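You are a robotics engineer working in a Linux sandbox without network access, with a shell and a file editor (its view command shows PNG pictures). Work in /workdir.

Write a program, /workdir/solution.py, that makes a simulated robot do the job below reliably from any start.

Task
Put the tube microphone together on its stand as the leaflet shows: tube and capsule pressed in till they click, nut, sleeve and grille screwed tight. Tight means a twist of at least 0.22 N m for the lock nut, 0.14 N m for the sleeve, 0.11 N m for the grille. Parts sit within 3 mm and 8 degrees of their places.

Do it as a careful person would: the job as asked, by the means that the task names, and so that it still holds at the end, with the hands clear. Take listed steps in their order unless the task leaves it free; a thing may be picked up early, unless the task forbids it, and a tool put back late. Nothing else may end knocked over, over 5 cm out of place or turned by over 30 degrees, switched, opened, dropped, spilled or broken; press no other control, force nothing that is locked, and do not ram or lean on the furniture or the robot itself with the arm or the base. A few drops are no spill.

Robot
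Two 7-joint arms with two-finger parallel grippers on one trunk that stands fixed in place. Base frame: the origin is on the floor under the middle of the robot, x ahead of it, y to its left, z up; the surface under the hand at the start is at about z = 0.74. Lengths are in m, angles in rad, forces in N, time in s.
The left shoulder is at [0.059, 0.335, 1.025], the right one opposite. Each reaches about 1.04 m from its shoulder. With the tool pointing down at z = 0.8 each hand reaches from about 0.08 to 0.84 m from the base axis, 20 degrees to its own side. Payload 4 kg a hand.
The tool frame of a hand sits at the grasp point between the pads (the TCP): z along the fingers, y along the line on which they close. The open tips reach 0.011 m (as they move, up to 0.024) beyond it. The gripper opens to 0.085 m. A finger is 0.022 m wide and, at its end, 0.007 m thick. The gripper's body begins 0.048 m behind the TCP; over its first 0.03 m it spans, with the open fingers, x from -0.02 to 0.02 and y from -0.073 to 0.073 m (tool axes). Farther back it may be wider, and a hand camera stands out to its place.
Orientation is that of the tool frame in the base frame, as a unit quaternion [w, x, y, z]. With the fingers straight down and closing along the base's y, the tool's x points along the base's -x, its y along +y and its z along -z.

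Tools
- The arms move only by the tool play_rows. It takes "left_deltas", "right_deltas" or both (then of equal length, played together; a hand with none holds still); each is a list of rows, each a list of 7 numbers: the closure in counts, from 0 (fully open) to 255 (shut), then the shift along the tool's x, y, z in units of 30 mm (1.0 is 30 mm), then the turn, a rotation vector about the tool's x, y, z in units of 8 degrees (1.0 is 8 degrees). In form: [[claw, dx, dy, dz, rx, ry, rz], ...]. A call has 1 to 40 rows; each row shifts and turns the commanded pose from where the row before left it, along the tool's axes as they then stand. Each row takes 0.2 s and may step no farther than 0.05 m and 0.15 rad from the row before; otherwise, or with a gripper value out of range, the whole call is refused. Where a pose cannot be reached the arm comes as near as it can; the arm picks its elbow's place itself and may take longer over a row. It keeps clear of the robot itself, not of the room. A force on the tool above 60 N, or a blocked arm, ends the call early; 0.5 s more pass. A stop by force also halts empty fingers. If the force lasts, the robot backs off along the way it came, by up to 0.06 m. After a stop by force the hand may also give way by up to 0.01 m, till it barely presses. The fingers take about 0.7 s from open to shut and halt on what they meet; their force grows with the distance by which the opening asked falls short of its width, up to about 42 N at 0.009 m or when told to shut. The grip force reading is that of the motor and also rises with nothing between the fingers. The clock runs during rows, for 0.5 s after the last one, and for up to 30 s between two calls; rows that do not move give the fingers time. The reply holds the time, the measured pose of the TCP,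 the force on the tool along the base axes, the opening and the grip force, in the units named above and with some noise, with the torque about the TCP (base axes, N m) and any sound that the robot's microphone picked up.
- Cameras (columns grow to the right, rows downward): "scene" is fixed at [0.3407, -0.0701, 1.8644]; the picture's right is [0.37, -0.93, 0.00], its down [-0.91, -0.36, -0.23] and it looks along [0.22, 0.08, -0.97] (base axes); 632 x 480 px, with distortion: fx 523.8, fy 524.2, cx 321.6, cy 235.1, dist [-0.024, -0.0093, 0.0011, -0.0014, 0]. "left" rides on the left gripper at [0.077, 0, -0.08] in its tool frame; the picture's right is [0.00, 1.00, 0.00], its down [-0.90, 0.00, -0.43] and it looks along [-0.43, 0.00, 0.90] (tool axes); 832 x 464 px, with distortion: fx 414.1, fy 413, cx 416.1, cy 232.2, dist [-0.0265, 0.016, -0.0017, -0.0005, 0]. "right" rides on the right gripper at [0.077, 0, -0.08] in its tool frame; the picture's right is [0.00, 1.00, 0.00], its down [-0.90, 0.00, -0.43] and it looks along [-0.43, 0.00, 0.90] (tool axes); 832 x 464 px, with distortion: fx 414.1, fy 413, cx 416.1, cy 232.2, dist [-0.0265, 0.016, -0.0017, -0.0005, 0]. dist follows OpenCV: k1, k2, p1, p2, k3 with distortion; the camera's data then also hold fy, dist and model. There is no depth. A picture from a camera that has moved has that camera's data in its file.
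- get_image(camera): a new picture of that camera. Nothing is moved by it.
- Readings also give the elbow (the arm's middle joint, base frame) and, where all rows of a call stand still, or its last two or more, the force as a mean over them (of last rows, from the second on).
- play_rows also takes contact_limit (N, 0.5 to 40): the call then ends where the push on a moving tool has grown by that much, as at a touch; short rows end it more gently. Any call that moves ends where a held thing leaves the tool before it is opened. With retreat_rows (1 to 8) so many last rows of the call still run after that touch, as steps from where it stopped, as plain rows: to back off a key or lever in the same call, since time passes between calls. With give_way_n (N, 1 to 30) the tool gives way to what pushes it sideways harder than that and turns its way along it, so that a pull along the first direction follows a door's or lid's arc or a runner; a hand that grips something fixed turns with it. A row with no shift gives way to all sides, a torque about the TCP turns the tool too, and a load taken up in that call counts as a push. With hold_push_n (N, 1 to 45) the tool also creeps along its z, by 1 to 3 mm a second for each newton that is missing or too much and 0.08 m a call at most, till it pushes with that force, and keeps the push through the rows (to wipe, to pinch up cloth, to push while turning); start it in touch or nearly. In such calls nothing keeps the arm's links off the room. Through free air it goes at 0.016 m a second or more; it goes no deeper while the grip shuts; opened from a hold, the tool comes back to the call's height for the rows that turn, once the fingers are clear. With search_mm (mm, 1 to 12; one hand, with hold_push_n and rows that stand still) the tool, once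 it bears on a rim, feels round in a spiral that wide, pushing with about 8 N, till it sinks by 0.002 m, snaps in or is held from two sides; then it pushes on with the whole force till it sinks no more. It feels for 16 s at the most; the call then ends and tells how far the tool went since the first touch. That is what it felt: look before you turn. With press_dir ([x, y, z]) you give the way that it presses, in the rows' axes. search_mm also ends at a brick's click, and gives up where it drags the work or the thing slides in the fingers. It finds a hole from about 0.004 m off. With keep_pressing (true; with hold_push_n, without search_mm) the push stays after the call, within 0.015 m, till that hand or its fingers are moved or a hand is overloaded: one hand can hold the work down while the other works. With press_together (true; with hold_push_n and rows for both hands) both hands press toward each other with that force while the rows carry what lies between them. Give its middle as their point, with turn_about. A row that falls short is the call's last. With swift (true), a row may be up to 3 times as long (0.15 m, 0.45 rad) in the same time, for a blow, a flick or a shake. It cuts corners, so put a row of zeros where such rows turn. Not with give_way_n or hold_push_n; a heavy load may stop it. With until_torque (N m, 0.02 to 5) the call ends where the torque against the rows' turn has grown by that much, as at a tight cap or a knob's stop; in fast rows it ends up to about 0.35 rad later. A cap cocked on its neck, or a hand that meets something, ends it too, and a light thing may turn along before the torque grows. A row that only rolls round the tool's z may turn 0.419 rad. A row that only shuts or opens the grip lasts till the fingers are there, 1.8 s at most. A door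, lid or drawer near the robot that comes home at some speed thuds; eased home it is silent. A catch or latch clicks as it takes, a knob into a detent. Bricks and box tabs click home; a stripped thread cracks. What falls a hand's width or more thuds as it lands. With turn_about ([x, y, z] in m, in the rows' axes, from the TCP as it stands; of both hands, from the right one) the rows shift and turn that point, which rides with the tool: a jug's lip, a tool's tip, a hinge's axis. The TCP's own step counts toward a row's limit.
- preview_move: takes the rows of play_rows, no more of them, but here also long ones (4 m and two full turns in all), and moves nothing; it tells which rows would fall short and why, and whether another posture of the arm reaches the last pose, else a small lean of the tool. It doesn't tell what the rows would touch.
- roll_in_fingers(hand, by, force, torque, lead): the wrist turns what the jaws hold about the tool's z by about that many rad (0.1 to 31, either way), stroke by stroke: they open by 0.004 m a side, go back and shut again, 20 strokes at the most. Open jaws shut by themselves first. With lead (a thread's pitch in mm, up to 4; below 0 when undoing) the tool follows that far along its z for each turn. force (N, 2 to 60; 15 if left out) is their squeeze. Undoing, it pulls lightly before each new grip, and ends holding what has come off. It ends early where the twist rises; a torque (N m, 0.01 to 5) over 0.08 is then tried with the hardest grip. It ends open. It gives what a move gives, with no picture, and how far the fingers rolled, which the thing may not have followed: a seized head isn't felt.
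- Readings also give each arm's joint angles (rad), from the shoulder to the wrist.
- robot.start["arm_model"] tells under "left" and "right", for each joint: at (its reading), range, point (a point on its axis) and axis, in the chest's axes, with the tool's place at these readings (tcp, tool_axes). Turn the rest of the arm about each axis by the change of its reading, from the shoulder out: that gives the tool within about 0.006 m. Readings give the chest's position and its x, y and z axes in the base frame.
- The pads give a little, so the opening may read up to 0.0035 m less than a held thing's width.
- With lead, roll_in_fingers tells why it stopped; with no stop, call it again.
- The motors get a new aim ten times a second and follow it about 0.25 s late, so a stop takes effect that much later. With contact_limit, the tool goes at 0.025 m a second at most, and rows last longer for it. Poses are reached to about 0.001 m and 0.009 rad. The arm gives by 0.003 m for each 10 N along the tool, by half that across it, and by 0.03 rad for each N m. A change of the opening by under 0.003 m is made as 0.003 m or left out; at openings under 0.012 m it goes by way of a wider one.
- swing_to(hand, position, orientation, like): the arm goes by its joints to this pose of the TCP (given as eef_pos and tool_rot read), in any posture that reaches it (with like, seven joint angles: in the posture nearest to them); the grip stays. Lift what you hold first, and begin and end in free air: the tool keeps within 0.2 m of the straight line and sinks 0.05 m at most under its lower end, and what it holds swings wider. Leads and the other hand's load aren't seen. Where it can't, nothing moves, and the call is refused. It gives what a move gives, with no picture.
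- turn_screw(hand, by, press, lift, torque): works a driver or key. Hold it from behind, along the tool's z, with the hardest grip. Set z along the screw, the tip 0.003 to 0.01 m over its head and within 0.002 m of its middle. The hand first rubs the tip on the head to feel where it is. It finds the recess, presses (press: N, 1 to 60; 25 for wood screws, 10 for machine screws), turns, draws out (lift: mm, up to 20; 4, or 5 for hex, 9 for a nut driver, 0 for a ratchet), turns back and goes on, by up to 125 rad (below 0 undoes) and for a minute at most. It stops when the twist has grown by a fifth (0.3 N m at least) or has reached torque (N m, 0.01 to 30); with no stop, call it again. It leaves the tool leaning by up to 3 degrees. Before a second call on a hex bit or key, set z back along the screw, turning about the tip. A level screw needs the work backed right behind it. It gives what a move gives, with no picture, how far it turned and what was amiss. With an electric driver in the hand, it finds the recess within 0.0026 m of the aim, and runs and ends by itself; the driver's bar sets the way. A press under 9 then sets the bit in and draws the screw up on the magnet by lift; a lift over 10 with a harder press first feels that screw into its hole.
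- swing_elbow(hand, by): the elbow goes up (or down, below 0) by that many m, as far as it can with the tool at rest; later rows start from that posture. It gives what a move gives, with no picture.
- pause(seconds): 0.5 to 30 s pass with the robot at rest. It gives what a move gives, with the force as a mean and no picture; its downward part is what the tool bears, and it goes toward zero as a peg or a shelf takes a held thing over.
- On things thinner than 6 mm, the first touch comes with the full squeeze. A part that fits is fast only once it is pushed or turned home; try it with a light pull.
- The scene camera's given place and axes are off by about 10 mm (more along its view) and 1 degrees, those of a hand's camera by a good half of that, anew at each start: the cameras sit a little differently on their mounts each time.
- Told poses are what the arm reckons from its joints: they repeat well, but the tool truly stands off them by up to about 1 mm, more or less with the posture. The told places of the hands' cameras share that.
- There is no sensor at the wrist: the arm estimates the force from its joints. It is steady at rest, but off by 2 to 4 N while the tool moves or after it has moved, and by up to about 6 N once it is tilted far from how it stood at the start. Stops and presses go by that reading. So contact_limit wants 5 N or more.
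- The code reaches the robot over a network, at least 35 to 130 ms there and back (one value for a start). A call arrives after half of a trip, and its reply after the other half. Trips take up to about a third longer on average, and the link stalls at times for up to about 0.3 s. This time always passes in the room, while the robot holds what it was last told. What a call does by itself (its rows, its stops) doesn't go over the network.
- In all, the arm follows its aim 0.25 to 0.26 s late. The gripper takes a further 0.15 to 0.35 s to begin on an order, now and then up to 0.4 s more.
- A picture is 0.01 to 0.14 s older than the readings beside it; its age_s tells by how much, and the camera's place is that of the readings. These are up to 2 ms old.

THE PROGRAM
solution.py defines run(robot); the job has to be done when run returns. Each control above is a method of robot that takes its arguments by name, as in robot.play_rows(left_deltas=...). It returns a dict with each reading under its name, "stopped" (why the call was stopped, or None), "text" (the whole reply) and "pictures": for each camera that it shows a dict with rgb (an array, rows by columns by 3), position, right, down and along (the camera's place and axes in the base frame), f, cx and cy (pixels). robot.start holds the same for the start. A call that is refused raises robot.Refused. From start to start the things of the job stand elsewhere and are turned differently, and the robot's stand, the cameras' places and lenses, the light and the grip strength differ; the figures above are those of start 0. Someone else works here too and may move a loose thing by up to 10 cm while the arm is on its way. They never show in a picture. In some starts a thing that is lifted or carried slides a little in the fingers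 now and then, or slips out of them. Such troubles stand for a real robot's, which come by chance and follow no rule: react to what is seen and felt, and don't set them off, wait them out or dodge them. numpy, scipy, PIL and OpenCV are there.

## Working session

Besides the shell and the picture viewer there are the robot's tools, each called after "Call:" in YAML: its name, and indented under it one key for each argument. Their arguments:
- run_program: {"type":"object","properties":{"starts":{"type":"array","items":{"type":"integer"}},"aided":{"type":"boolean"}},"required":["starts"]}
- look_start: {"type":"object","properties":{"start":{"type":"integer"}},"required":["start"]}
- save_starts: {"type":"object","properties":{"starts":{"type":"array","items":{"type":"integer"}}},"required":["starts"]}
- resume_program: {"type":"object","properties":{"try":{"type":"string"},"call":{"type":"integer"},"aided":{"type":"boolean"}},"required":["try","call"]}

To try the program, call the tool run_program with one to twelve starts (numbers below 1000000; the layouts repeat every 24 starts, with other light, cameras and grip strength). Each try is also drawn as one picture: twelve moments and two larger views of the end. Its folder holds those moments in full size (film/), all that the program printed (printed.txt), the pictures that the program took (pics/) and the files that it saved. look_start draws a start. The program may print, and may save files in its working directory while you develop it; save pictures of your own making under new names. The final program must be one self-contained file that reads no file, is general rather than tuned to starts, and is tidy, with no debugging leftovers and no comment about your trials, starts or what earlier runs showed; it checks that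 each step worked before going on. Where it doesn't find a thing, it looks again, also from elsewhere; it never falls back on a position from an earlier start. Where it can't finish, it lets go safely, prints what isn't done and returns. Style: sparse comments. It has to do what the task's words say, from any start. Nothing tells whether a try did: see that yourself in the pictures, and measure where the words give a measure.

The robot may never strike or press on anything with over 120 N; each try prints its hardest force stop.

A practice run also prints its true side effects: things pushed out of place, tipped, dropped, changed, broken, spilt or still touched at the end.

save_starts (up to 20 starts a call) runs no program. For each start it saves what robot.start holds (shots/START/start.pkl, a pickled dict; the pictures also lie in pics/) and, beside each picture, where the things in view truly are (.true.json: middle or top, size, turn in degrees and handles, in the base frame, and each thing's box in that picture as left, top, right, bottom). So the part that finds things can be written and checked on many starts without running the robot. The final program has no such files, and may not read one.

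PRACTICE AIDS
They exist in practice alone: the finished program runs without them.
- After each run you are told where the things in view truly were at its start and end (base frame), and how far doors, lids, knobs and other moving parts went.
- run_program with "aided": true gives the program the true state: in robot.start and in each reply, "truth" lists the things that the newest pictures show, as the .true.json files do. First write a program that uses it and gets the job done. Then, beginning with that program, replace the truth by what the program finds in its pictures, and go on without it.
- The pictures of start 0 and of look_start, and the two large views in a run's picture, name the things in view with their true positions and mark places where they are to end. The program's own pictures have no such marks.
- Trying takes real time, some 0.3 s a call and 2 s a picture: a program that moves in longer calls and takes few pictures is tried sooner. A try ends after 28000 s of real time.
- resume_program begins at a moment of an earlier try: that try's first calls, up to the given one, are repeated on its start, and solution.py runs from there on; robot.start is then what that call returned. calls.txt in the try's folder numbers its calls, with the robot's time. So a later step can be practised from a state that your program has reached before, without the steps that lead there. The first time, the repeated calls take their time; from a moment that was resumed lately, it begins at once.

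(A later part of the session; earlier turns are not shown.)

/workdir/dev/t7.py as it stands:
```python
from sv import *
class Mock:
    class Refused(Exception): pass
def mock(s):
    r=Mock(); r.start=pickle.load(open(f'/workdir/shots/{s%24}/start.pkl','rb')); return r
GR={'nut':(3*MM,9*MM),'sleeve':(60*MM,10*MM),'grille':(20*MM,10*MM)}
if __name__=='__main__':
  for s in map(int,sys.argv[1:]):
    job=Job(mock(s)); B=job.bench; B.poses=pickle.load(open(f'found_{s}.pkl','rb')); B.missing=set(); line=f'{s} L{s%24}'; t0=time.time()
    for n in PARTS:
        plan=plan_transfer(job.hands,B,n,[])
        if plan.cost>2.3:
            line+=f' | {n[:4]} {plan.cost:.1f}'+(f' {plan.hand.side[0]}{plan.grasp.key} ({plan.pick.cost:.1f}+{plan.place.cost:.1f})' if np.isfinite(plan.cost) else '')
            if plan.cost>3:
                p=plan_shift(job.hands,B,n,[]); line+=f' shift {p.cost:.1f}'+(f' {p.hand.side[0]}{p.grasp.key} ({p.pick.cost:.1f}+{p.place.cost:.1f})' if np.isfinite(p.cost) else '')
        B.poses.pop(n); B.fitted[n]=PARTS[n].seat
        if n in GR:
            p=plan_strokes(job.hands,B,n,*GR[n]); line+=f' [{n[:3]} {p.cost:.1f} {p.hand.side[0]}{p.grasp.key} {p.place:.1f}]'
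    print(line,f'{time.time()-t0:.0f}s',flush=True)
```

```bash
cd /workdir; cat dev/t90.py; echo -----; cat dev/t93.py; echo ----; awk '/== capsule/{f=1} f' runs/040_start422/log.txt | grep -v "^#" | cut -c1-160 | head -80
```

```text
from t18 import *
def world(r,tag):
    s=pickle.load(open(sorted(glob.glob(f'{rundir(r)}/state_*{tag}*.pkl'))[0],'rb')); b=Bench(); vars(b).update(s['bench'])
    hands=[]
    for d,c in zip(s['hands'],s['chains']):
        h=Hand.__new__(Hand); vars(h).update(d); h.chain=Chain.__new__(Chain); vars(h.chain).update(c); h.grasp=None
        tool=frame((0.27,0.52 if h.side=='left' else -0.52,1.1),DOWN); q=h.chain.inverse(tool); q=q[np.argmin(h.chain.strain(q))]
        h.reading={f'{h.side}_joint angles':q, f'{h.side}_gripper_width':0.085}
        hands.append(h)
    hands[0].other,hands[1].other=hands[::-1]
    return b,hands
if __name__=='__main__':
    b,hands=world('039_start414','341_capsule')
    name='capsule'; pose=b.levelled(name); print(pose.round(3))
    for n,p in b.poses.items(): print(n,p[:3,3].round(3),p[:3,2].round(2),p[:3,0].round(2))
    turns=np.r_[-6:7,18:31]*7.5*DEG
    others=b.hulls(name)+ROOM
    for g in side_grasps(name,b.poses[name])+end_grasps(name,b.poses[name]):
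        local=spins(turns)@g.tool; tools=pose@local
        c,o=rate_reaches(tools,local,name,g.width,others,(24,14,8))
        who={}
        for n in b.names((name,)):
            who[n]=np.isfinite(rate_reaches(tools,local,name,g.width,SHAPES[n].hull.at(b.pose(n)),(24,14,8))[0]).sum()
        m=max(who.values())
        paths=np.stack([backed(tools,STAND_OFF),backed(tools,STAND_OFF/2),tools,raised(tools,0.05)],1)
        print(g.key,round(g.cost,1),'reach ok',np.isfinite(c).sum(),'of',m,{k:int(v) for k,v in who.items() if v<m},[ (int(np.isfinite(rated(h,paths,c,others)[0]).sum()), int(np.isfinite(rated(h,paths,c,ROOM)[0]).sum())) for h in hands])
-----
from t7 import *
R=pickle.load(open('sv_truth.pkl','rb'))
LF={}
for l in open('/tmp/a.txt').readlines()+open('/tmp/b.txt').readlines():
    w=l.replace('[',' ').replace(']',' ').split(); LF[int(w[0])]=P(float(w[1])*MM,float(w[2])*MM,TABLE,float(w[3]))
pickle.dump(LF,open('leaflets.pkl','wb'))
for s in map(int,sys.argv[1:]):
    mounts,poses=R[s]; job=Job(mock(s)); B=job.bench; t0=time.time()
    for n,p in poses.items(): B.note(n,p)
    B.note('leaflet',LF[s]); line=f'{s} L{s%24}'
    for n in PARTS:
        try:
            p=job.choose(n,None); line+=f' | {n[:4]} {p.cost:.1f}'+('' if p.place else ' SHIFT')
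        except Trouble: line+=f' | {n[:4]} ***NONE***'
        del B.poses[n]
        if n in THREADS: line+=f' ({plan_strokes(job.hands,B,n,THREADS[n].low,THREADS[n].bite).cost:.1f})'
        if n in PLUGS: line+=f' ({plan_push(job.hands,B,n).cost:.1f})'
        B.fitted[n]=PARTS[n].seat
    print(line,f'{time.time()-t0:.0f}s',flush=True)
----
  == capsule real 875s
  plan capsule 4.4 right ('ends', 1) SHIFT open 37 1s
  hunt capsule [ 699.9 -135.5  752. ] z=[-0.919  0.394  0.   ] hx=-24.3 sup 0.26 col 0.94
  spot capsule [ 699.9 -135.5  752. ] z=[-0.917  0.399 -0.   ] hx=159.9 moved [ 2.5 -0.   0. ] 0.6 sup 0.26 col 0.95 [0.26, 0.11]
  spot holder [ 751.7 -181.   739.6] z=[0. 0. 1.] hx=0.1 moved [ 3.3 -0.1  0.1] 0.1 sup 0.51 col 0.88 [0.51]
  plan capsule 5.2 right ('ends', -1) SHIFT open 37 1s
  hunt capsule [ 700.2 -134.3  752. ] z=[-0.916  0.402 -0.   ] hx=127.4 sup 0.32 col 0.68
  spot capsule [ 700.2 -134.3  752. ] z=[-0.916  0.402 -0.   ] hx=159.5 moved [0.3 1.2 0. ] 0.2 sup 0.31 col 0.68 [0.31, 0.15]
  spot holder [ 750.4 -179.8  740. ] z=[0. 0. 1.] hx=-0.0 moved [-1.3  1.1  0.4] 0.1 sup 0.30 col 0.79 [0.3]
  RECOVER no way to grip it
  == capsule real 894s
  hunt capsule [ 700.  -135.2  752. ] z=[-0.913  0.407 -0.   ] hx=155.6 sup 0.25 col 0.80
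  hunt capsule [ 700.2 -135.1  752. ] z=[-0.914  0.406 -0.   ] hx=156.4 sup 0.34 col 0.81
  RECOVER no way to grip it
  == capsule real 923s
  hunt capsule [ 699.6 -135.3  751.8] z=[-0.923  0.386 -0.   ] hx=154.5 sup 0.30 col 0.75
  hunt capsule [ 699.7 -135.6  752.2] z=[-0.915  0.403  0.   ] hx=-24.0 sup 0.34 col 0.91
  RECOVER no way to grip it
  == capsule real 953s
  hunt capsule [ 699.  -135.4  752.1] z=[-0.917  0.399  0.   ] hx=-32.9 sup 0.24 col 0.77
  hunt capsule [ 699.1 -134.5  752.3] z=[-0.922  0.388 -0.   ] hx=139.0 sup 0.32 col 0.79
  plan capsule 5.2 right ('ends', 1) SHIFT open 37 1s
  hunt capsule [ 698.8 -135.2  752. ] z=[-0.921  0.39   0.   ] hx=-27.4 sup 0.26 col 0.93
  spot capsule [ 698.8 -135.1  752.4] z=[-0.921  0.39   0.   ] hx=-20.1 moved [-0.3 -0.7  0. ] 0.1 sup 0.26 col 0.93 [0.26, 0.12]
  spot holder [ 750.  -180.4  740.1] z=[0. 0. 1.] hx=0.1 moved [-0.3 -0.5  0.1] 0.2 sup 0.55 col 0.85 [0.55]
  plan capsule 4.2 right ('ends', 1) SHIFT open 37 1s
  spot capsule [ 699.  -135.1  752.4] z=[-0.922  0.388  0.   ] hx=-20.8 moved [0.2 0.1 0. ] 0.1 sup 0.25 col 0.94 [0.25]
  held capsule slid [ 0.4 -0.3 -0.3] turned [0. 0. 0.] sup [0.37 0.31]
  held capsule slid [-0.1 -0.  -0.1] turned [-0. -0.  0.] sup [0.37 0.29]
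  lowered capsule -2.3
  == capsule real 1005s
  plan capsule 1.1 right (75, 0) direct open 48 0s
  hunt capsule [ 640.3 -329.4  752. ] z=[-0.699  0.715  0.   ] hx=-47.9 sup 0.40 col 0.95
  spot capsule [ 640.2 -329.4  752. ] z=[-0.698  0.716  0.   ] hx=-44.2 moved [-0.   0.8  0. ] 0.7 sup 0.41 col 0.95 [0.41, 0.22]
  plan capsule 0.5 right (75, 0) direct open 48 0s
  spot capsule [ 640.6 -329.6  752.1] z=[-0.701  0.714  0.   ] hx=-46.4 moved [ 0.4 -0.2  0.1] 0.2 sup 0.43 col 0.95 [0.43]
  held capsule slid [ 0.8  0.1 -0.7] turned [-0. -0.  0.] sup [0.44 0.42]
  held capsule slid [ 0.1 -0.1 -0.1] turned [ 0.  0. -0.] sup [0.45 0.42]
  base moved [1.7 1.8 0.3] 0.0 sup [0.61 0.66 0.64] [ 0.   0.2 77.6] 
  held capsule slid [ 0. -0. -0.] turned [ 0. -0. -0.] sup [0.47 0.45]
  base moved [ 0.1 -0.3  0.4] -0.0 sup [0.6  0.38 0.63] [-0.   0.1 77.6] 
  held capsule slid [-0.  0. -0.] turned [-0. -0. -0.] sup [0.43 0.61]
  base moved [ 0.2 -0.5  0.6] 0.0 sup [0.58 0.22 0.62] [-0.   0.1 77.6] 
  lowered capsule 0.4
  seated capsule [-0.  -0.   0.8] z=[-0.002  0.     1.   ] hx=0.0 sup 0.51 col 0.94 1 False
  base moved [-0.8 -0.5  0.1] 0.0 sup [0.38 0.39 0.36] [-0.2 -0.2 77.6] 
  lowered None -2.4
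  seated capsule [-0.1  0.4 -2.5] z=[0.001 0.    1.   ] hx=-0.0 sup 0.62 col 0.91 1 False
  == grille real 1072s
  plan grille 2.5 left (90, 0) direct open 70 1s
  hunt grille [763.1  -0.1 762.9] z=[-0.178 -0.984  0.   ] hx=82.8 sup 0.41 col 0.80
  spot grille [763.2  -0.1 762.9] z=[-0.181 -0.983  0.   ] hx=90.7 moved [-0.8 -0.6 -0.1] 1.1 sup 0.42 col 0.79 [0.42, 0.16]
  plan grille 1.9 left (90, 0) direct open 70 0s
  spot grille [763.2   0.3 762.7] z=[-0.177 -0.984  0.   ] hx=85.3 moved [ 0.1  0.3 -0.2] 0.2 sup 0.40 col 0.77 [0.4]
  held grille slid [-0.2  0.   0.1] turned [-0. -0.  0.] sup [0.42 0.34]
  held grille slid [-0. -0. -0.] turned [ 0. -0. -0.] sup [0.26 0.27]
  base moved [ 0.   1.2 -0.8] 0.0 sup [0.28 0.36 0.53] [-0.4 -0.2 77.6] 
  held grille slid [ 0.1  0.  -0.1] turned [-0.  0.  0.] sup [0.28 0.37]
  base moved [0. 0. 0.] 0.0 sup [0.37 0.37 0.  ] [-0.4 -0.2 77.6] 
  held grille slid [ 0.1 -0.  -0.1] turned [ 0. -0. -0.] sup [0.41 0.3 ]
  base moved [0. 0. 0.] 0.0 sup [0.3  0.37 0.  ] [-0.4 -0.2 77.6] 
  lowered grille 2.5
  seated grille [-0.4  0.1  2.7] z=[-0.003  0.002  1.   ] hx=-0.1 sup 0.57 col 0.93 1 False
  base moved [-1.4 -1.9 -0.6] 0.0 sup [0.43 0.48]  
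  stroke 0 [18.25  0.4  17.    0.6 ] -> 4.89 0
  stroke 0 [13.36  0.4  17.    0.6 ] -> 4.89 0
  stroke 0 [ 8.48  0.4  17.    0.6 ] -> 4.89 0
  stroke 0 [ 3.59  0.4  17.    0.6 ] -> 3.59 0
  stroke 0 [ 1.35  0.05 17.    0.17] -> 0.57 1
  stroke 0 [ 0.5   0.05 17.    0.17] -> 0.01 1
  stroke 0 [ 0.3   0.05 17.    0.7 ] -> 0.3 0
  seated grille [ 0.1 -0.9 -0.6] z=[ 0.001 -0.003  1.   ] hx=0.0 sup 0.18 col 0.90 1 False
  base moved [ 0.5  0.  -0.2] 0.0 sup [0.32 0.36 0.3 ] [-0.4 -1.2 77.7] 
  seated grille [ 0.1  0.  -1. ] z=[0.001 0.    1.   ] hx=-0.1 sup 0.64 col 0.96 2 False
  seated grille [ 0.1  0.  -1. ] z=[0.001 0.    1.   ] hx=-0.3 sup 0.64 col 0.96 2 True
  == filter real 1249s
  plan filter 1.0 right (75, 0) direct open 36 2s
  spot holder [ 750.7 -180.2  740.1] z=[0. 0. 1.] hx=0.2 moved [0.7 0.2 0. ] 0.1 sup 0.51 col 0.94 [0.51]
  spot filter in holder True 0.55
  plan filter 0.0 right (75, 0) direct open 36 1s
```

```bash
cd /workdir; ls runs/040_start422 | head -60; ls runs/040_start422/state_* | grep caps; cat src/20_shapes.py; sed -n 1,140p src/40_arm.py
```

```text
calls.txt
film
film.png
log.txt
ov_036_001_spot_ring.jpg
ov_038_002_spot_ring.jpg
ov_046_003_held_ring.jpg
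ov_046_004_base.jpg
ov_048_005_held_ring.jpg
ov_048_006_base.jpg
ov_050_007_held_ring.jpg
ov_050_008_base.jpg
ov_055_009_seated_ring.jpg
ov_059_010_spot_mount.jpg
ov_061_011_spot_mount.jpg
ov_066_012_held_mount.jpg
ov_066_013_base.jpg
ov_068_014_held_mount.jpg
ov_068_015_base.jpg
ov_070_016_held_mount.jpg
ov_070_017_base.jpg
ov_076_018_seated_mount.jpg
ov_080_019_spot_nut.jpg
ov_082_020_spot_nut.jpg
ov_087_021_held_nut.jpg
ov_087_022_base.jpg
ov_089_023_held_nut.jpg
ov_089_024_base.jpg
ov_091_025_held_nut.jpg
ov_091_026_base.jpg
ov_096_027_seated_nut.jpg
ov_099_028_base.jpg
ov_120_029_seated_nut.jpg
ov_124_030_spot_body.jpg
ov_126_031_spot_body.jpg
ov_131_032_held_body.jpg
ov_131_033_base.jpg
ov_133_034_held_body.jpg
ov_133_035_base.jpg
ov_135_036_held_body.jpg
ov_135_037_base.jpg
ov_140_038_seated_body.jpg
ov_146_039_spot_tube.jpg
ov_150_040_spot_tube.jpg
ov_150_041_spot_holder.jpg
ov_150_042_spot_capsule.jpg
ov_152_043_spot_tube.jpg
ov_156_044_held_tube.jpg
ov_160_045_held_tube.jpg
ov_160_046_base.jpg
ov_162_047_held_tube.jpg
ov_162_048_base.jpg
ov_165_049_held_tube.jpg
ov_165_050_base.jpg
ov_172_051_seated_tube.jpg
ov_177_052_spot_sleeve.jpg
ov_179_053_spot_sleeve.jpg
ov_183_054_held_sleeve.jpg
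ov_187_055_held_sleeve.jpg
ov_187_056_base.jpg
runs/040_start422/state_229_capsule.pkl
runs/040_start422/state_240_capsule.pkl
runs/040_start422/state_251_capsule.pkl
runs/040_start422/state_263_capsule.pkl
runs/040_start422/state_293_capsule.pkl

# ---------------------------------------------------------------- shapes of the things (sizes in mm)

class Shape:
    """Sharp edges, curved skin, coloured spots and solids of a thing in its own frame."""

    def __init__(self, step=2.0, contrast=1.0):
        self.step, self.contrast = step, contrast
        self.edges, self.skin, self.spots = np.zeros((0, 6)), np.zeros((0, 6)), np.zeros((0, 7))
        self.solids, self.hull = Solids(), Solids()

    @property
    def points(self):
        return np.vstack([self.edges, self.skin])[:, :3]

    def _add(self, name, points, ways, at, *extra):
        rows = np.c_[apply(at, points.reshape(-1, 3) * MM), ways.reshape(-1, 3) @ at[:3, :3].T]
        rows = np.c_[rows, np.tile(extra, (len(rows), 1))]
        setattr(self, name, np.vstack([getattr(self, name), rows]))
        return self

    def join(self, other, at):
        for name in ("edges", "skin", "spots"):
            rows = getattr(other, name)
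            rows = np.c_[apply(at, rows[:, :3]), rows[:, 3:6] @ at[:3, :3].T, rows[:, 6:]]
            setattr(self, name, np.vstack([getattr(self, name), rows]))
        self.solids += other.solids.at(at)
        self.hull += other.hull.at(at)
        return self

    def squeezed(self, way, share):
        """The shape pressed together along a direction."""
        shape, change = Shape(self.step, self.contrast), np.eye(3) - (1 - min(share, 1)) * np.outer(way, way)
        shape.edges, shape.skin = (np.c_[rows[:, :3] @ change, rows[:, 3:]] for rows in (self.edges, self.skin))
        shape.solids = self.solids
        return shape

    def _along(self, a, b, step=None):
        a, b = np.array(a, float), np.array(b, float)
        count = max(1, round(norm(b - a) / (step or self.step)))
        return a + (np.arange(count)[:, None] + 0.5) / count * (b - a)

    def _round(self, count):
        angle = np.arange(count) * 2 * np.pi / count
        return np.c_[np.cos(angle), np.sin(angle), np.zeros(count)]

    def solid(self, middle, half, is_round=False, at=np.eye(4), opaque=True):
        piece = Solids.one(at @ frame(np.array(middle) * MM), np.array(half) * MM, is_round)
        self.hull += piece
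        if opaque:
            self.solids += piece
        return self

    def circle(self, r, z, at=np.eye(4)):
        out = self._round(max(12, round(2 * np.pi * r / self.step)))
        return self._add("edges", out * r + Z * z, np.cross(Z, out), at)

    def line(self, *corners, at=np.eye(4)):
        for a, b in zip(corners, corners[1:]):
            points = self._along(a, b)
            self._add("edges", points, np.tile(unit(np.subtract(b, a)), (len(points), 1)), at)
        return self

    def rectangle(self, x0, x1, y, z, at=np.eye(4)):
        return self.line((x0, -y, z), (x1, -y, z), (x1, y, z), (x0, y, z), (x0, -y, z), at=at)

    def turned(self, *profile, at=np.eye(4), colour=None, outline=True):
        """The surface swept by a profile of (r, z) points that runs with the outside to its right."""
        for a, b in zip(profile, profile[1:]):
            dr, dz = unit(np.subtract(b, a))
            for r, z in self._along(a, b) if outline and abs(dz) > 0.05 else ():
                out = self._round(60)
                self._add("skin", out * r + Z * z, out * dz - Z * dr, at)
            for r, z in self._along(a, b, 2 * self.step) if colour is not None else ():
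                out = self._round(max(4, round(np.pi * r / self.step)))
                self._add("spots", out * r + Z * z, out * dz - Z * dr, at, colour)
        return self

    def rod(self, r, z0, z1, at=np.eye(4), colour=None, rims=(0, 1), opaque=True):
        for k in rims:
            self.circle(r, (z0, z1)[k], at)
        self.turned((r, z0), (r, z1), at=at, colour=colour)
        return self.solid((0, 0, (z0 + z1) / 2), (r, r, (z1 - z0) / 2), True, at, opaque)

    def face(self, r0, r1, z, colour, at=np.eye(4)):
        """A flat ring; it faces up where r0 > r1."""
        return self.turned((r0, z), (r1, z), at=at, colour=colour)

    def stripe(self, a, b, normal, colour, at=np.eye(4)):
        points = self._along(a, b, 2 * self.step)
        return self._add("spots", points, np.tile(normal, (len(points), 1)), at, colour)

    def block(self, x0, x1, y, z0, z1, at=np.eye(4), colour=None):
        self.rectangle(x0, x1, y, z0, at).rectangle(x0, x1, y, z1, at)
        for a, b in itertools.product((x0, x1), (-y, y)):
            self.line((a, b, z0), (a, b, z1), at=at)
        if colour is not None:
            for a in self._along([x0], [x1], 2 * self.step)[:, 0]:
                self.stripe((a, -y, z1), (a, y, z1), Z, colour, at)
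        return self.solid(((x0 + x1) / 2, 0, (z0 + z1) / 2), ((x1 - x0) / 2, y, (z1 - z0) / 2), at=at)

    def star(self, outer, inner, half):
        """Cords that zigzag between six outer and six inner points, each given as (r, z)."""
        corners = [turn(Z * k * 30 * DEG) @ np.insert((inner, outer)[k % 2], 1, 0) for k in range(13)]
        for a, b in zip(corners, corners[1:]):
            aside = unit(np.cross(Z, b - a)) * half
            self.line(a + aside, b + aside).line(a - aside, b - aside)
        return self

    def bend(self, r, z, radius, first, last, at=np.eye(4), colour=None, step=9):
        """A rounded rim: an arc about (r, z), swept round the axis."""
        angle = np.linspace(first, last, round((last - first) / step) + 1) * DEG
        count = max(24, round(2 * np.pi * (r + radius) / self.step))
        out = self._round(count)
        for k, a in enumerate(angle):
            normal = (out * np.cos(a) + Z * np.sin(a)) @ turn(Z * k * 2.4)
            self._add("skin", (out * r + Z * z) @ turn(Z * k * 2.4) + normal * radius, normal, at)
        profile = np.c_[r + radius * np.cos(angle), z + radius * np.sin(angle)][::5]
        return self.turned(*profile, at=at, colour=colour, outline=False)


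def beside(x):
    return frame((x * MM, 0, 0))


BLACK, GREY, BRASS, TEAL, RED, WOOD, PALE, MIRROR, BARE = range(9)
POST, SOCKET, DISC = 65, -61, 13
SCREEN = frame((0, 0, 0.1657), turn(Y * 90 * DEG))
BOARD = spin(Y, -63 * DEG)
DRAWING = BOARD @ frame((0.046, -0.154, 0))
CUP = (Shape().rod(26.8, 0, 25.2, colour=BLACK).circle(25.2, 25.2).face(26, 0, 25.2, BLACK).face(0, 26, 0, BLACK)
       .bend(41.8, 2.7, 2.8, -180, 180, colour=BLACK))
EYE = (Shape().block(POST - 12.7, POST + 12.7, 12.8, 0, 11.5, colour=BLACK).rectangle(POST - 5.9, POST + 5.9, 5.9, 11.5)
       .rectangle(POST - 5.9, POST + 5.9, 5.9, 0).block(41, POST - 12.7, 6.7, 0, 11.5).star((42.1, 5.4), (27.9, 12.1), 1.13))
GAUZE = (Shape(3).bend(42.9, 0, 4.1, -180, 180, step=6).face(40, 0, 1, BLACK).face(0, 40, -1, BLACK)
         .solid((0, 0, 0), (44, 44, 1), True))
STEM = Shape(3).block(-3, 3, 6.1, 0, 41).rod(6.2, 41, 120, colour=BLACK, rims=(0,))
SHOULDER = Shape(0.6).circle(6.2, 41).solid((0, 0, 80), (6.2, 6.2, 39), True)
NUT_HOLE = Shape(0.8).circle(4.3, 0)
# Of the parts that are not round: the round piece, its place and its greatest slant, and the rest.
PIECES = {"mount": (CUP, np.eye(4), 60, EYE), "filter": (GAUZE, SCREEN, 90, STEM)}

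SHAPES = {
    "base": Shape(2.5).rod(89.8, 1.5, 9.3, beside(DISC))
    .turned((86, 12), (0, 16), at=beside(DISC), colour=BLACK, outline=False)
    .solid((DISC, 0, 6), (87.5, 87.5, 6), True).solid((DISC, 0, 8), (84, 84, 8), True, opaque=False)
    .rod(15.1, 16.2, 24.6).rod(6.15, 25, 33.7, rims=(1,))
    .rod(10, 14.5, 36, beside(POST)).block(POST - 5, POST + 5, 5, 36, 45.4).rod(3.6, 45.4, 56, beside(POST), rims=(1,))
    .block(SOCKET - 7.7, SOCKET + 7.7, 11.7, 15.3, 39).rectangle(SOCKET - 3.6, SOCKET + 3.6, 6.7, 39),
    "ring": Shape(1.5).rod(14.35, 0.4, 8.9, colour=RED).circle(7.4, 9.8).circle(7.4, 0.2)
    .face(14, 7.4, 10, RED).face(7.4, 14, 0, RED).solid((0, 0, 5), (13, 13, 5), True),
    "mount": Shape().join(CUP, np.eye(4)).join(EYE, np.eye(4)).solid((0, 0, 4.5), (45, 45, 4.5), True, opaque=False),
    "nut": Shape(1.5).rod(13.9, 0.5, 16, colour=MIRROR, rims=(0,)).circle(13.05, 17.7).circle(4.3, 0)
    .face(12, 0, 17.7, MIRROR).face(5, 13, 0, MIRROR).solid((0, 0, 16.5), (13, 13, 1.2), True),
    "body": Shape().rod(23.05, 1.55, 29.45).rod(23.05, 29.45, 33.1, colour=BLACK, rims=(1,))
    .rod(23.05, 33.1, 35.55, rims=(1,)).rod(19.6, 37.2, 43.5, colour=BRASS).circle(18.15, 45.5)
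    .circle(6.85, 45.5).face(18, 7, 46, BRASS).face(0, 21, 0, MIRROR).solid((0, 0, 22.7), (17.5, 17.5, 22.7), True),
    "tube": Shape(1.2, 0.55).rod(5.2, 0, 14, rims=(), opaque=False).rod(10.45, 9, 43.2, rims=(0,), opaque=False)
    .rod(6.05, 14.6, 38.6, colour=GREY, rims=()).rod(8.9, 14.15, 15.1, rims=()).rod(8.9, 38.15, 39.1, rims=())
    .circle(8.9, 14.65).circle(8.9, 38.6).turned((10, 44.8), (7.9, 51.7), colour=GREY).circle(10, 44.8).circle(7.9, 51.7)
    .solid((0, 0, 45.8), (9.4, 9.4, 1), True).solid((0, 0, 48.2), (7.9, 7.9, 3.5), True)
    .solid((0, 0, 51), (7, 7, 6), True, opaque=False),
    "sleeve": Shape().rod(22.95, 0.1, 76.95, colour=TEAL).circle(20.3, 0).rod(19.8, 78.2, 84.2, colour=BRASS, rims=(0,))
    .circle(18.2, 86).circle(4.85, 86).face(18, 5, 86, BRASS).face(0, 19, 0, BLACK)
    .solid((0, 0, 82), (17.5, 17.5, 4), True),
    "capsule": Shape(1.2).rod(3.7, 0.5, 6, rims=(0,)).rod(11.95, 7.95, 19.65, colour=BRASS)
    .rod(11.95, 19.65, 22.4, rims=(1,)).rod(11.95, 22.4, 27.6, colour=BRASS, rims=(1,)).circle(10.9, 29).circle(9.77, 29)
    .face(4, 11, 6, BRASS).face(11, 0, 29, BRASS).solid((0, 0, 17.5), (10.6, 10.6, 11.5), True),
    "grille": Shape().rod(23, 0.1, 12.2).circle(20.3, 0.1).rod(22.7, 12.2, 39.7, colour=GREY, rims=())
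    .bend(4.5, 39.7, 18.2, 0, 90, colour=GREY).face(0, 19, 0, BLACK).solid((0, 0, 46), (17, 17, 7), True)
    .solid((0, 0, 50), (14, 14, 8), True, opaque=False),
    "filter": Shape(3).join(STEM, np.eye(4)).join(GAUZE, SCREEN).solid((0, 0, 0), (47, 47, 4), True, SCREEN, opaque=False),
    "holder": Shape(4).block(-175, 35, 35, 0, 24, colour=WOOD).circle(6.8, 24, beside(-148))
    .circle(4.7, 24, beside(-85)),
    "leaflet": Shape(8).block(0, 297, 210, -4, 0, BOARD, PALE).solid((148.5, 0, -86), (148.5, 210, 86), at=BOARD)
    .rectangle(96, 185, 202, 0, BOARD).rectangle(7, 274, 101, 0, BOARD).line((7, 0, 0), (274, 0, 0), at=BOARD)
    .stripe((-10, -210, 0), (-10, 210, 0), Z, BARE).stripe((-30, -210, 0), (-30, 210, 0), Z, BARE)
    .stripe((-50, -210, 0), (-50, 210, 0), Z, BARE).circle(35, 0, DRAWING).face(34, 2, 0, BLACK, DRAWING),
}


def fingertip(width):
    """How far the tips reach beyond the TCP at an opening."""
    return 0.05715 * np.sqrt(1 - ((width / 2 - 0.005) / 0.05715) ** 2) - 0.0322


def pads(width):
    """The finger pads in the tool frame."""
    shape, tip = Shape(1.5), fingertip(width) / MM
    for side in (1, -1):
        inner, outer, root = side * (width / MM / 2 + 0.3), side * (width / MM / 2 + 6.7), tip - 37.5
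        shape.line((11, outer, tip - 16), (11, outer, tip - 5)).line((11, inner, root), (11, outer, root))
        shape.line((-11, inner, root + 3), (-11, inner, tip - 5)).line((-6, inner, tip), (6, inner, tip))
        shape.stripe((11, (inner + outer) / 2, root), (11, (inner + outer) / 2, tip - 5), X, BLACK)
    return shape


# ---------------------------------------------------------------- arms

OPEN = 0.085
CAMERA = frame((0.077, 0, -0.08), turn(Y * -25.5 * DEG) @ turn(Z * 90 * DEG))
DOWN = turn(Y * np.pi)
ROOM = (Solids.one(frame((0, 0, 0.6)), (0.14, 0.38, 0.34))            # the trunk
        + Solids.one(frame((1.4, 0, 1)), (0.32, 2, 1))                 # the wall
        + Solids.one(frame((0.7, -1.1, 0.45)), (0.6, 0.5, 0.5)))       # the shelf beside the table


def rotations(axis, angle):
    k = np.cross(np.eye(3), axis)
    angle = np.asarray(angle)[..., None, None]
    return np.eye(3) + np.sin(angle) * k + (1 - np.cos(angle)) * (k @ k)


def times(matrix, vector):
    return (matrix @ np.asarray(vector)[..., None])[..., 0]


def dot(a, b):
    return (a * b).sum(-1)


def wrapped(angle):
    return (angle + np.pi) % (2 * np.pi) - np.pi


def angle_about(axis, a, b):
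    return np.arctan2(dot(np.cross(a, b), axis), dot(a, b) - dot(a, axis) * dot(b, axis))


def angle_giving(m, axis, u, value, sign):
    """The turn of u about the axis after which its dot product with m has the value."""
    fixed = dot(m, axis) * dot(u, axis)
    a, b = dot(m, u) - fixed, dot(m, np.cross(axis, u))
    ratio = (value - fixed) / np.hypot(a, b)
    return wrapped(np.arctan2(b, a) + sign * np.arccos(np.where(np.abs(ratio) <= 1, ratio, np.nan)))


class Chain:
    """Kinematics of one arm."""
    SWIVELS = np.repeat(np.linspace(-2.1, 2.1, 15), 2)
    FLIPS = np.tile([1, -1], 15)

    def __init__(self, start, side):
        model = start["arm_model"][side]
        moved = frame(start["chest position"], turn(turn_of(np.array(start["chest axes"]).T)))
        self.points, self.axes, self.limits = np.zeros((7, 3)), np.zeros((7, 3)), np.array(model["range"])
        for j, (point, axis, angle) in enumerate(zip(model["point"], unit(model["axis"]), model["at"])):
            self.points[j], self.axes[j] = apply(moved, point), moved[:3, :3] @ axis
            moved = moved @ frame(point) @ spin(axis, -angle) @ frame(-np.array(point))
        self.tool = moved @ frame(model["tcp"], turn(turn_of(np.array(model["tool_axes"]).T)))
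        self.shoulder = self.points[0] + self.axes[0] * dot(self.points[1] - self.points[0], self.axes[0])
        self.wrist = apply(inv(self.tool), self.points[5])

    def forward(self, q):
        """Tool poses and joint places for postures."""
        axes, shift, joints = np.eye(3), np.zeros(q.shape[:-1] + (3,)), []
        for j in range(7):
            joints.append(times(axes, self.points[j]) + shift)
            axes = axes @ rotations(self.axes[j], q[..., j])
            shift = joints[-1] - times(axes, self.points[j])
        tool = np.zeros(q.shape[:-1] + (4, 4))
        tool[..., :3, :3], tool[..., :3, 3] = axes @ self.tool[:3, :3], times(axes, self.tool[:3, 3]) + shift
        tool[..., 3, 3] = 1
        return tool, np.stack(joints, -2)

    def inverse(self, tools):
        """For each tool pose one posture for each elbow swivel and wrist flip; nan where there is none."""
        p, a = self.points, self.axes
        aim = (times(tools[..., :3, :3], self.wrist) + tools[..., :3, 3] - self.shoulder)[..., None, :]
        swivel = rotations(a[2], self.SWIVELS)
        fore, upper = p[5] - p[3], p[3] - p[2] - times(swivel.swapaxes(1, 2), self.shoulder - p[2])
        q4 = angle_giving(upper, a[3], fore, (dot(aim, aim) - dot(fore, fore) - dot(upper, upper)) / 2, 1)
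        elbow = swivel @ rotations(a[3], q4)
        reach = times(elbow, fore) + times(swivel, upper)
        q2 = angle_giving(Z, a[1], reach, aim[..., 2], np.sign(a[1, 1]))
        q1 = angle_about(a[0], times(rotations(a[1], q2), reach), aim)
        arm = rotations(a[0], q1) @ rotations(a[1], q2) @ elbow
        rest = arm.swapaxes(-1, -2) @ (tools[..., None, :3, :3] @ self.tool[:3, :3].T)
        last = times(rest, a[6])
        q6 = angle_giving(a[4], a[5], a[6], dot(last, a[4]), self.FLIPS)
        q5 = angle_about(a[4], times(rotations(a[5], q6), a[6]), last)
        roll = (rotations(a[4], q5) @ rotations(a[5], q6)).swapaxes(-1, -2) @ rest
        q7 = angle_about(a[6], a[5], times(roll, a[5]))
        return np.stack(np.broadcast_arrays(q1, q2, self.SWIVELS, q4, q5, q6, q7), -1)

    def bent(self, q, places):
        """Postures near the given ones that bring the TCP to the places."""
        for _ in range(6):
            tools = self.forward(q[:, None] + np.vstack([np.zeros(7), 1e-4 * np.eye(7)]))[0][..., :3, 3]
            slope = (tools[:, 1:] - tools[:, :1]) / 1e-4
            pull = np.linalg.solve(slope.swapaxes(1, 2) @ slope + 1e-3 * np.eye(3), (places - tools[:, 0])[..., None])
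            q = np.clip(q + np.clip((slope @ pull)[..., 0], -0.4, 0.4), *(self.limits + [0.15, -0.15]).T)
        return q

    def strain(self, q):
        """How awkward postures are: near a limit, stretched out or with the wrist in line."""
        room = np.minimum(q - self.limits[:, 0], self.limits[:, 1] - q)
        cost = (np.maximum(0.5 - room, 0) ** 2).sum(-1) * 8 + 0.15 * q[..., 2] ** 2
        cost += 3 * np.maximum(0.8 - q[..., 3], 0) + 2 * np.maximum(0.3 - np.abs(q[..., 5]), 0)
        return np.where(room.min(-1) > 0.13, cost, np.inf)


def gripper_balls(width):
    """Balls (x, y, z, radius) that cover the gripper with its camera; the first 24 are the pads."""
    half, tip = width / MM / 2, fingertip(width) / MM
    balls = [(x, side * (half + 3.5), tip - z, 3.5) for side in (1, -1) for x in (-7.5, 0, 7.5) for z in (3.5, 11, 20, 32)]
    for side in (1, -1):
        balls += [(0, side * (half + 8), tip - z, 8.5) for z in (22, 32)]
        balls += [(x, side * (half + 13), tip - 47, 12) for x in (-5, 5)]
        balls += [(0, side * (half + 22), tip - 58, 16), (0, side * (half / 2 + 32), -68, 22), (0, side * 26, -68, 23)]
        balls += [(62, side * 22, -160, 40)]
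    balls += [(0, 0, -70, 24), (0, 0, -104, 44), (0, 0, -135, 46), (85, 0, -92, 32), (70, 0, -125, 32)]
    balls += [(0, 0, z, 54) for z in (-175, -220, -265, -310)]
    return np.array(balls) * MM


def spread_over(tools, balls):
    return np.einsum("...ij,nj->...ni", tools[..., :3, :3], balls[:, :3]) + tools[..., None, :3, 3]


def link(a, b, radius):
    along = unit(b - a)
    across = unit(np.cross(along, np.eye(3)[np.abs(along).argmin()]))
    pose = frame((a + b) / 2, np.array([across, np.cross(along, across), along]).T)
    return Solids.one(pose, (radius, radius, norm(b - a) / 2 + radius * 0.8), True)


def between(a, b, step):
    return np.linspace(a, b, int(np.abs(b - a).max() / step) + 2)


class Hand:
    """One arm with its gripper and camera. Poses are in the frame in which its pictures are told."""

    def __init__(self, robot, side):
        self.robot, self.side, self.reading = robot, side, robot.start
```

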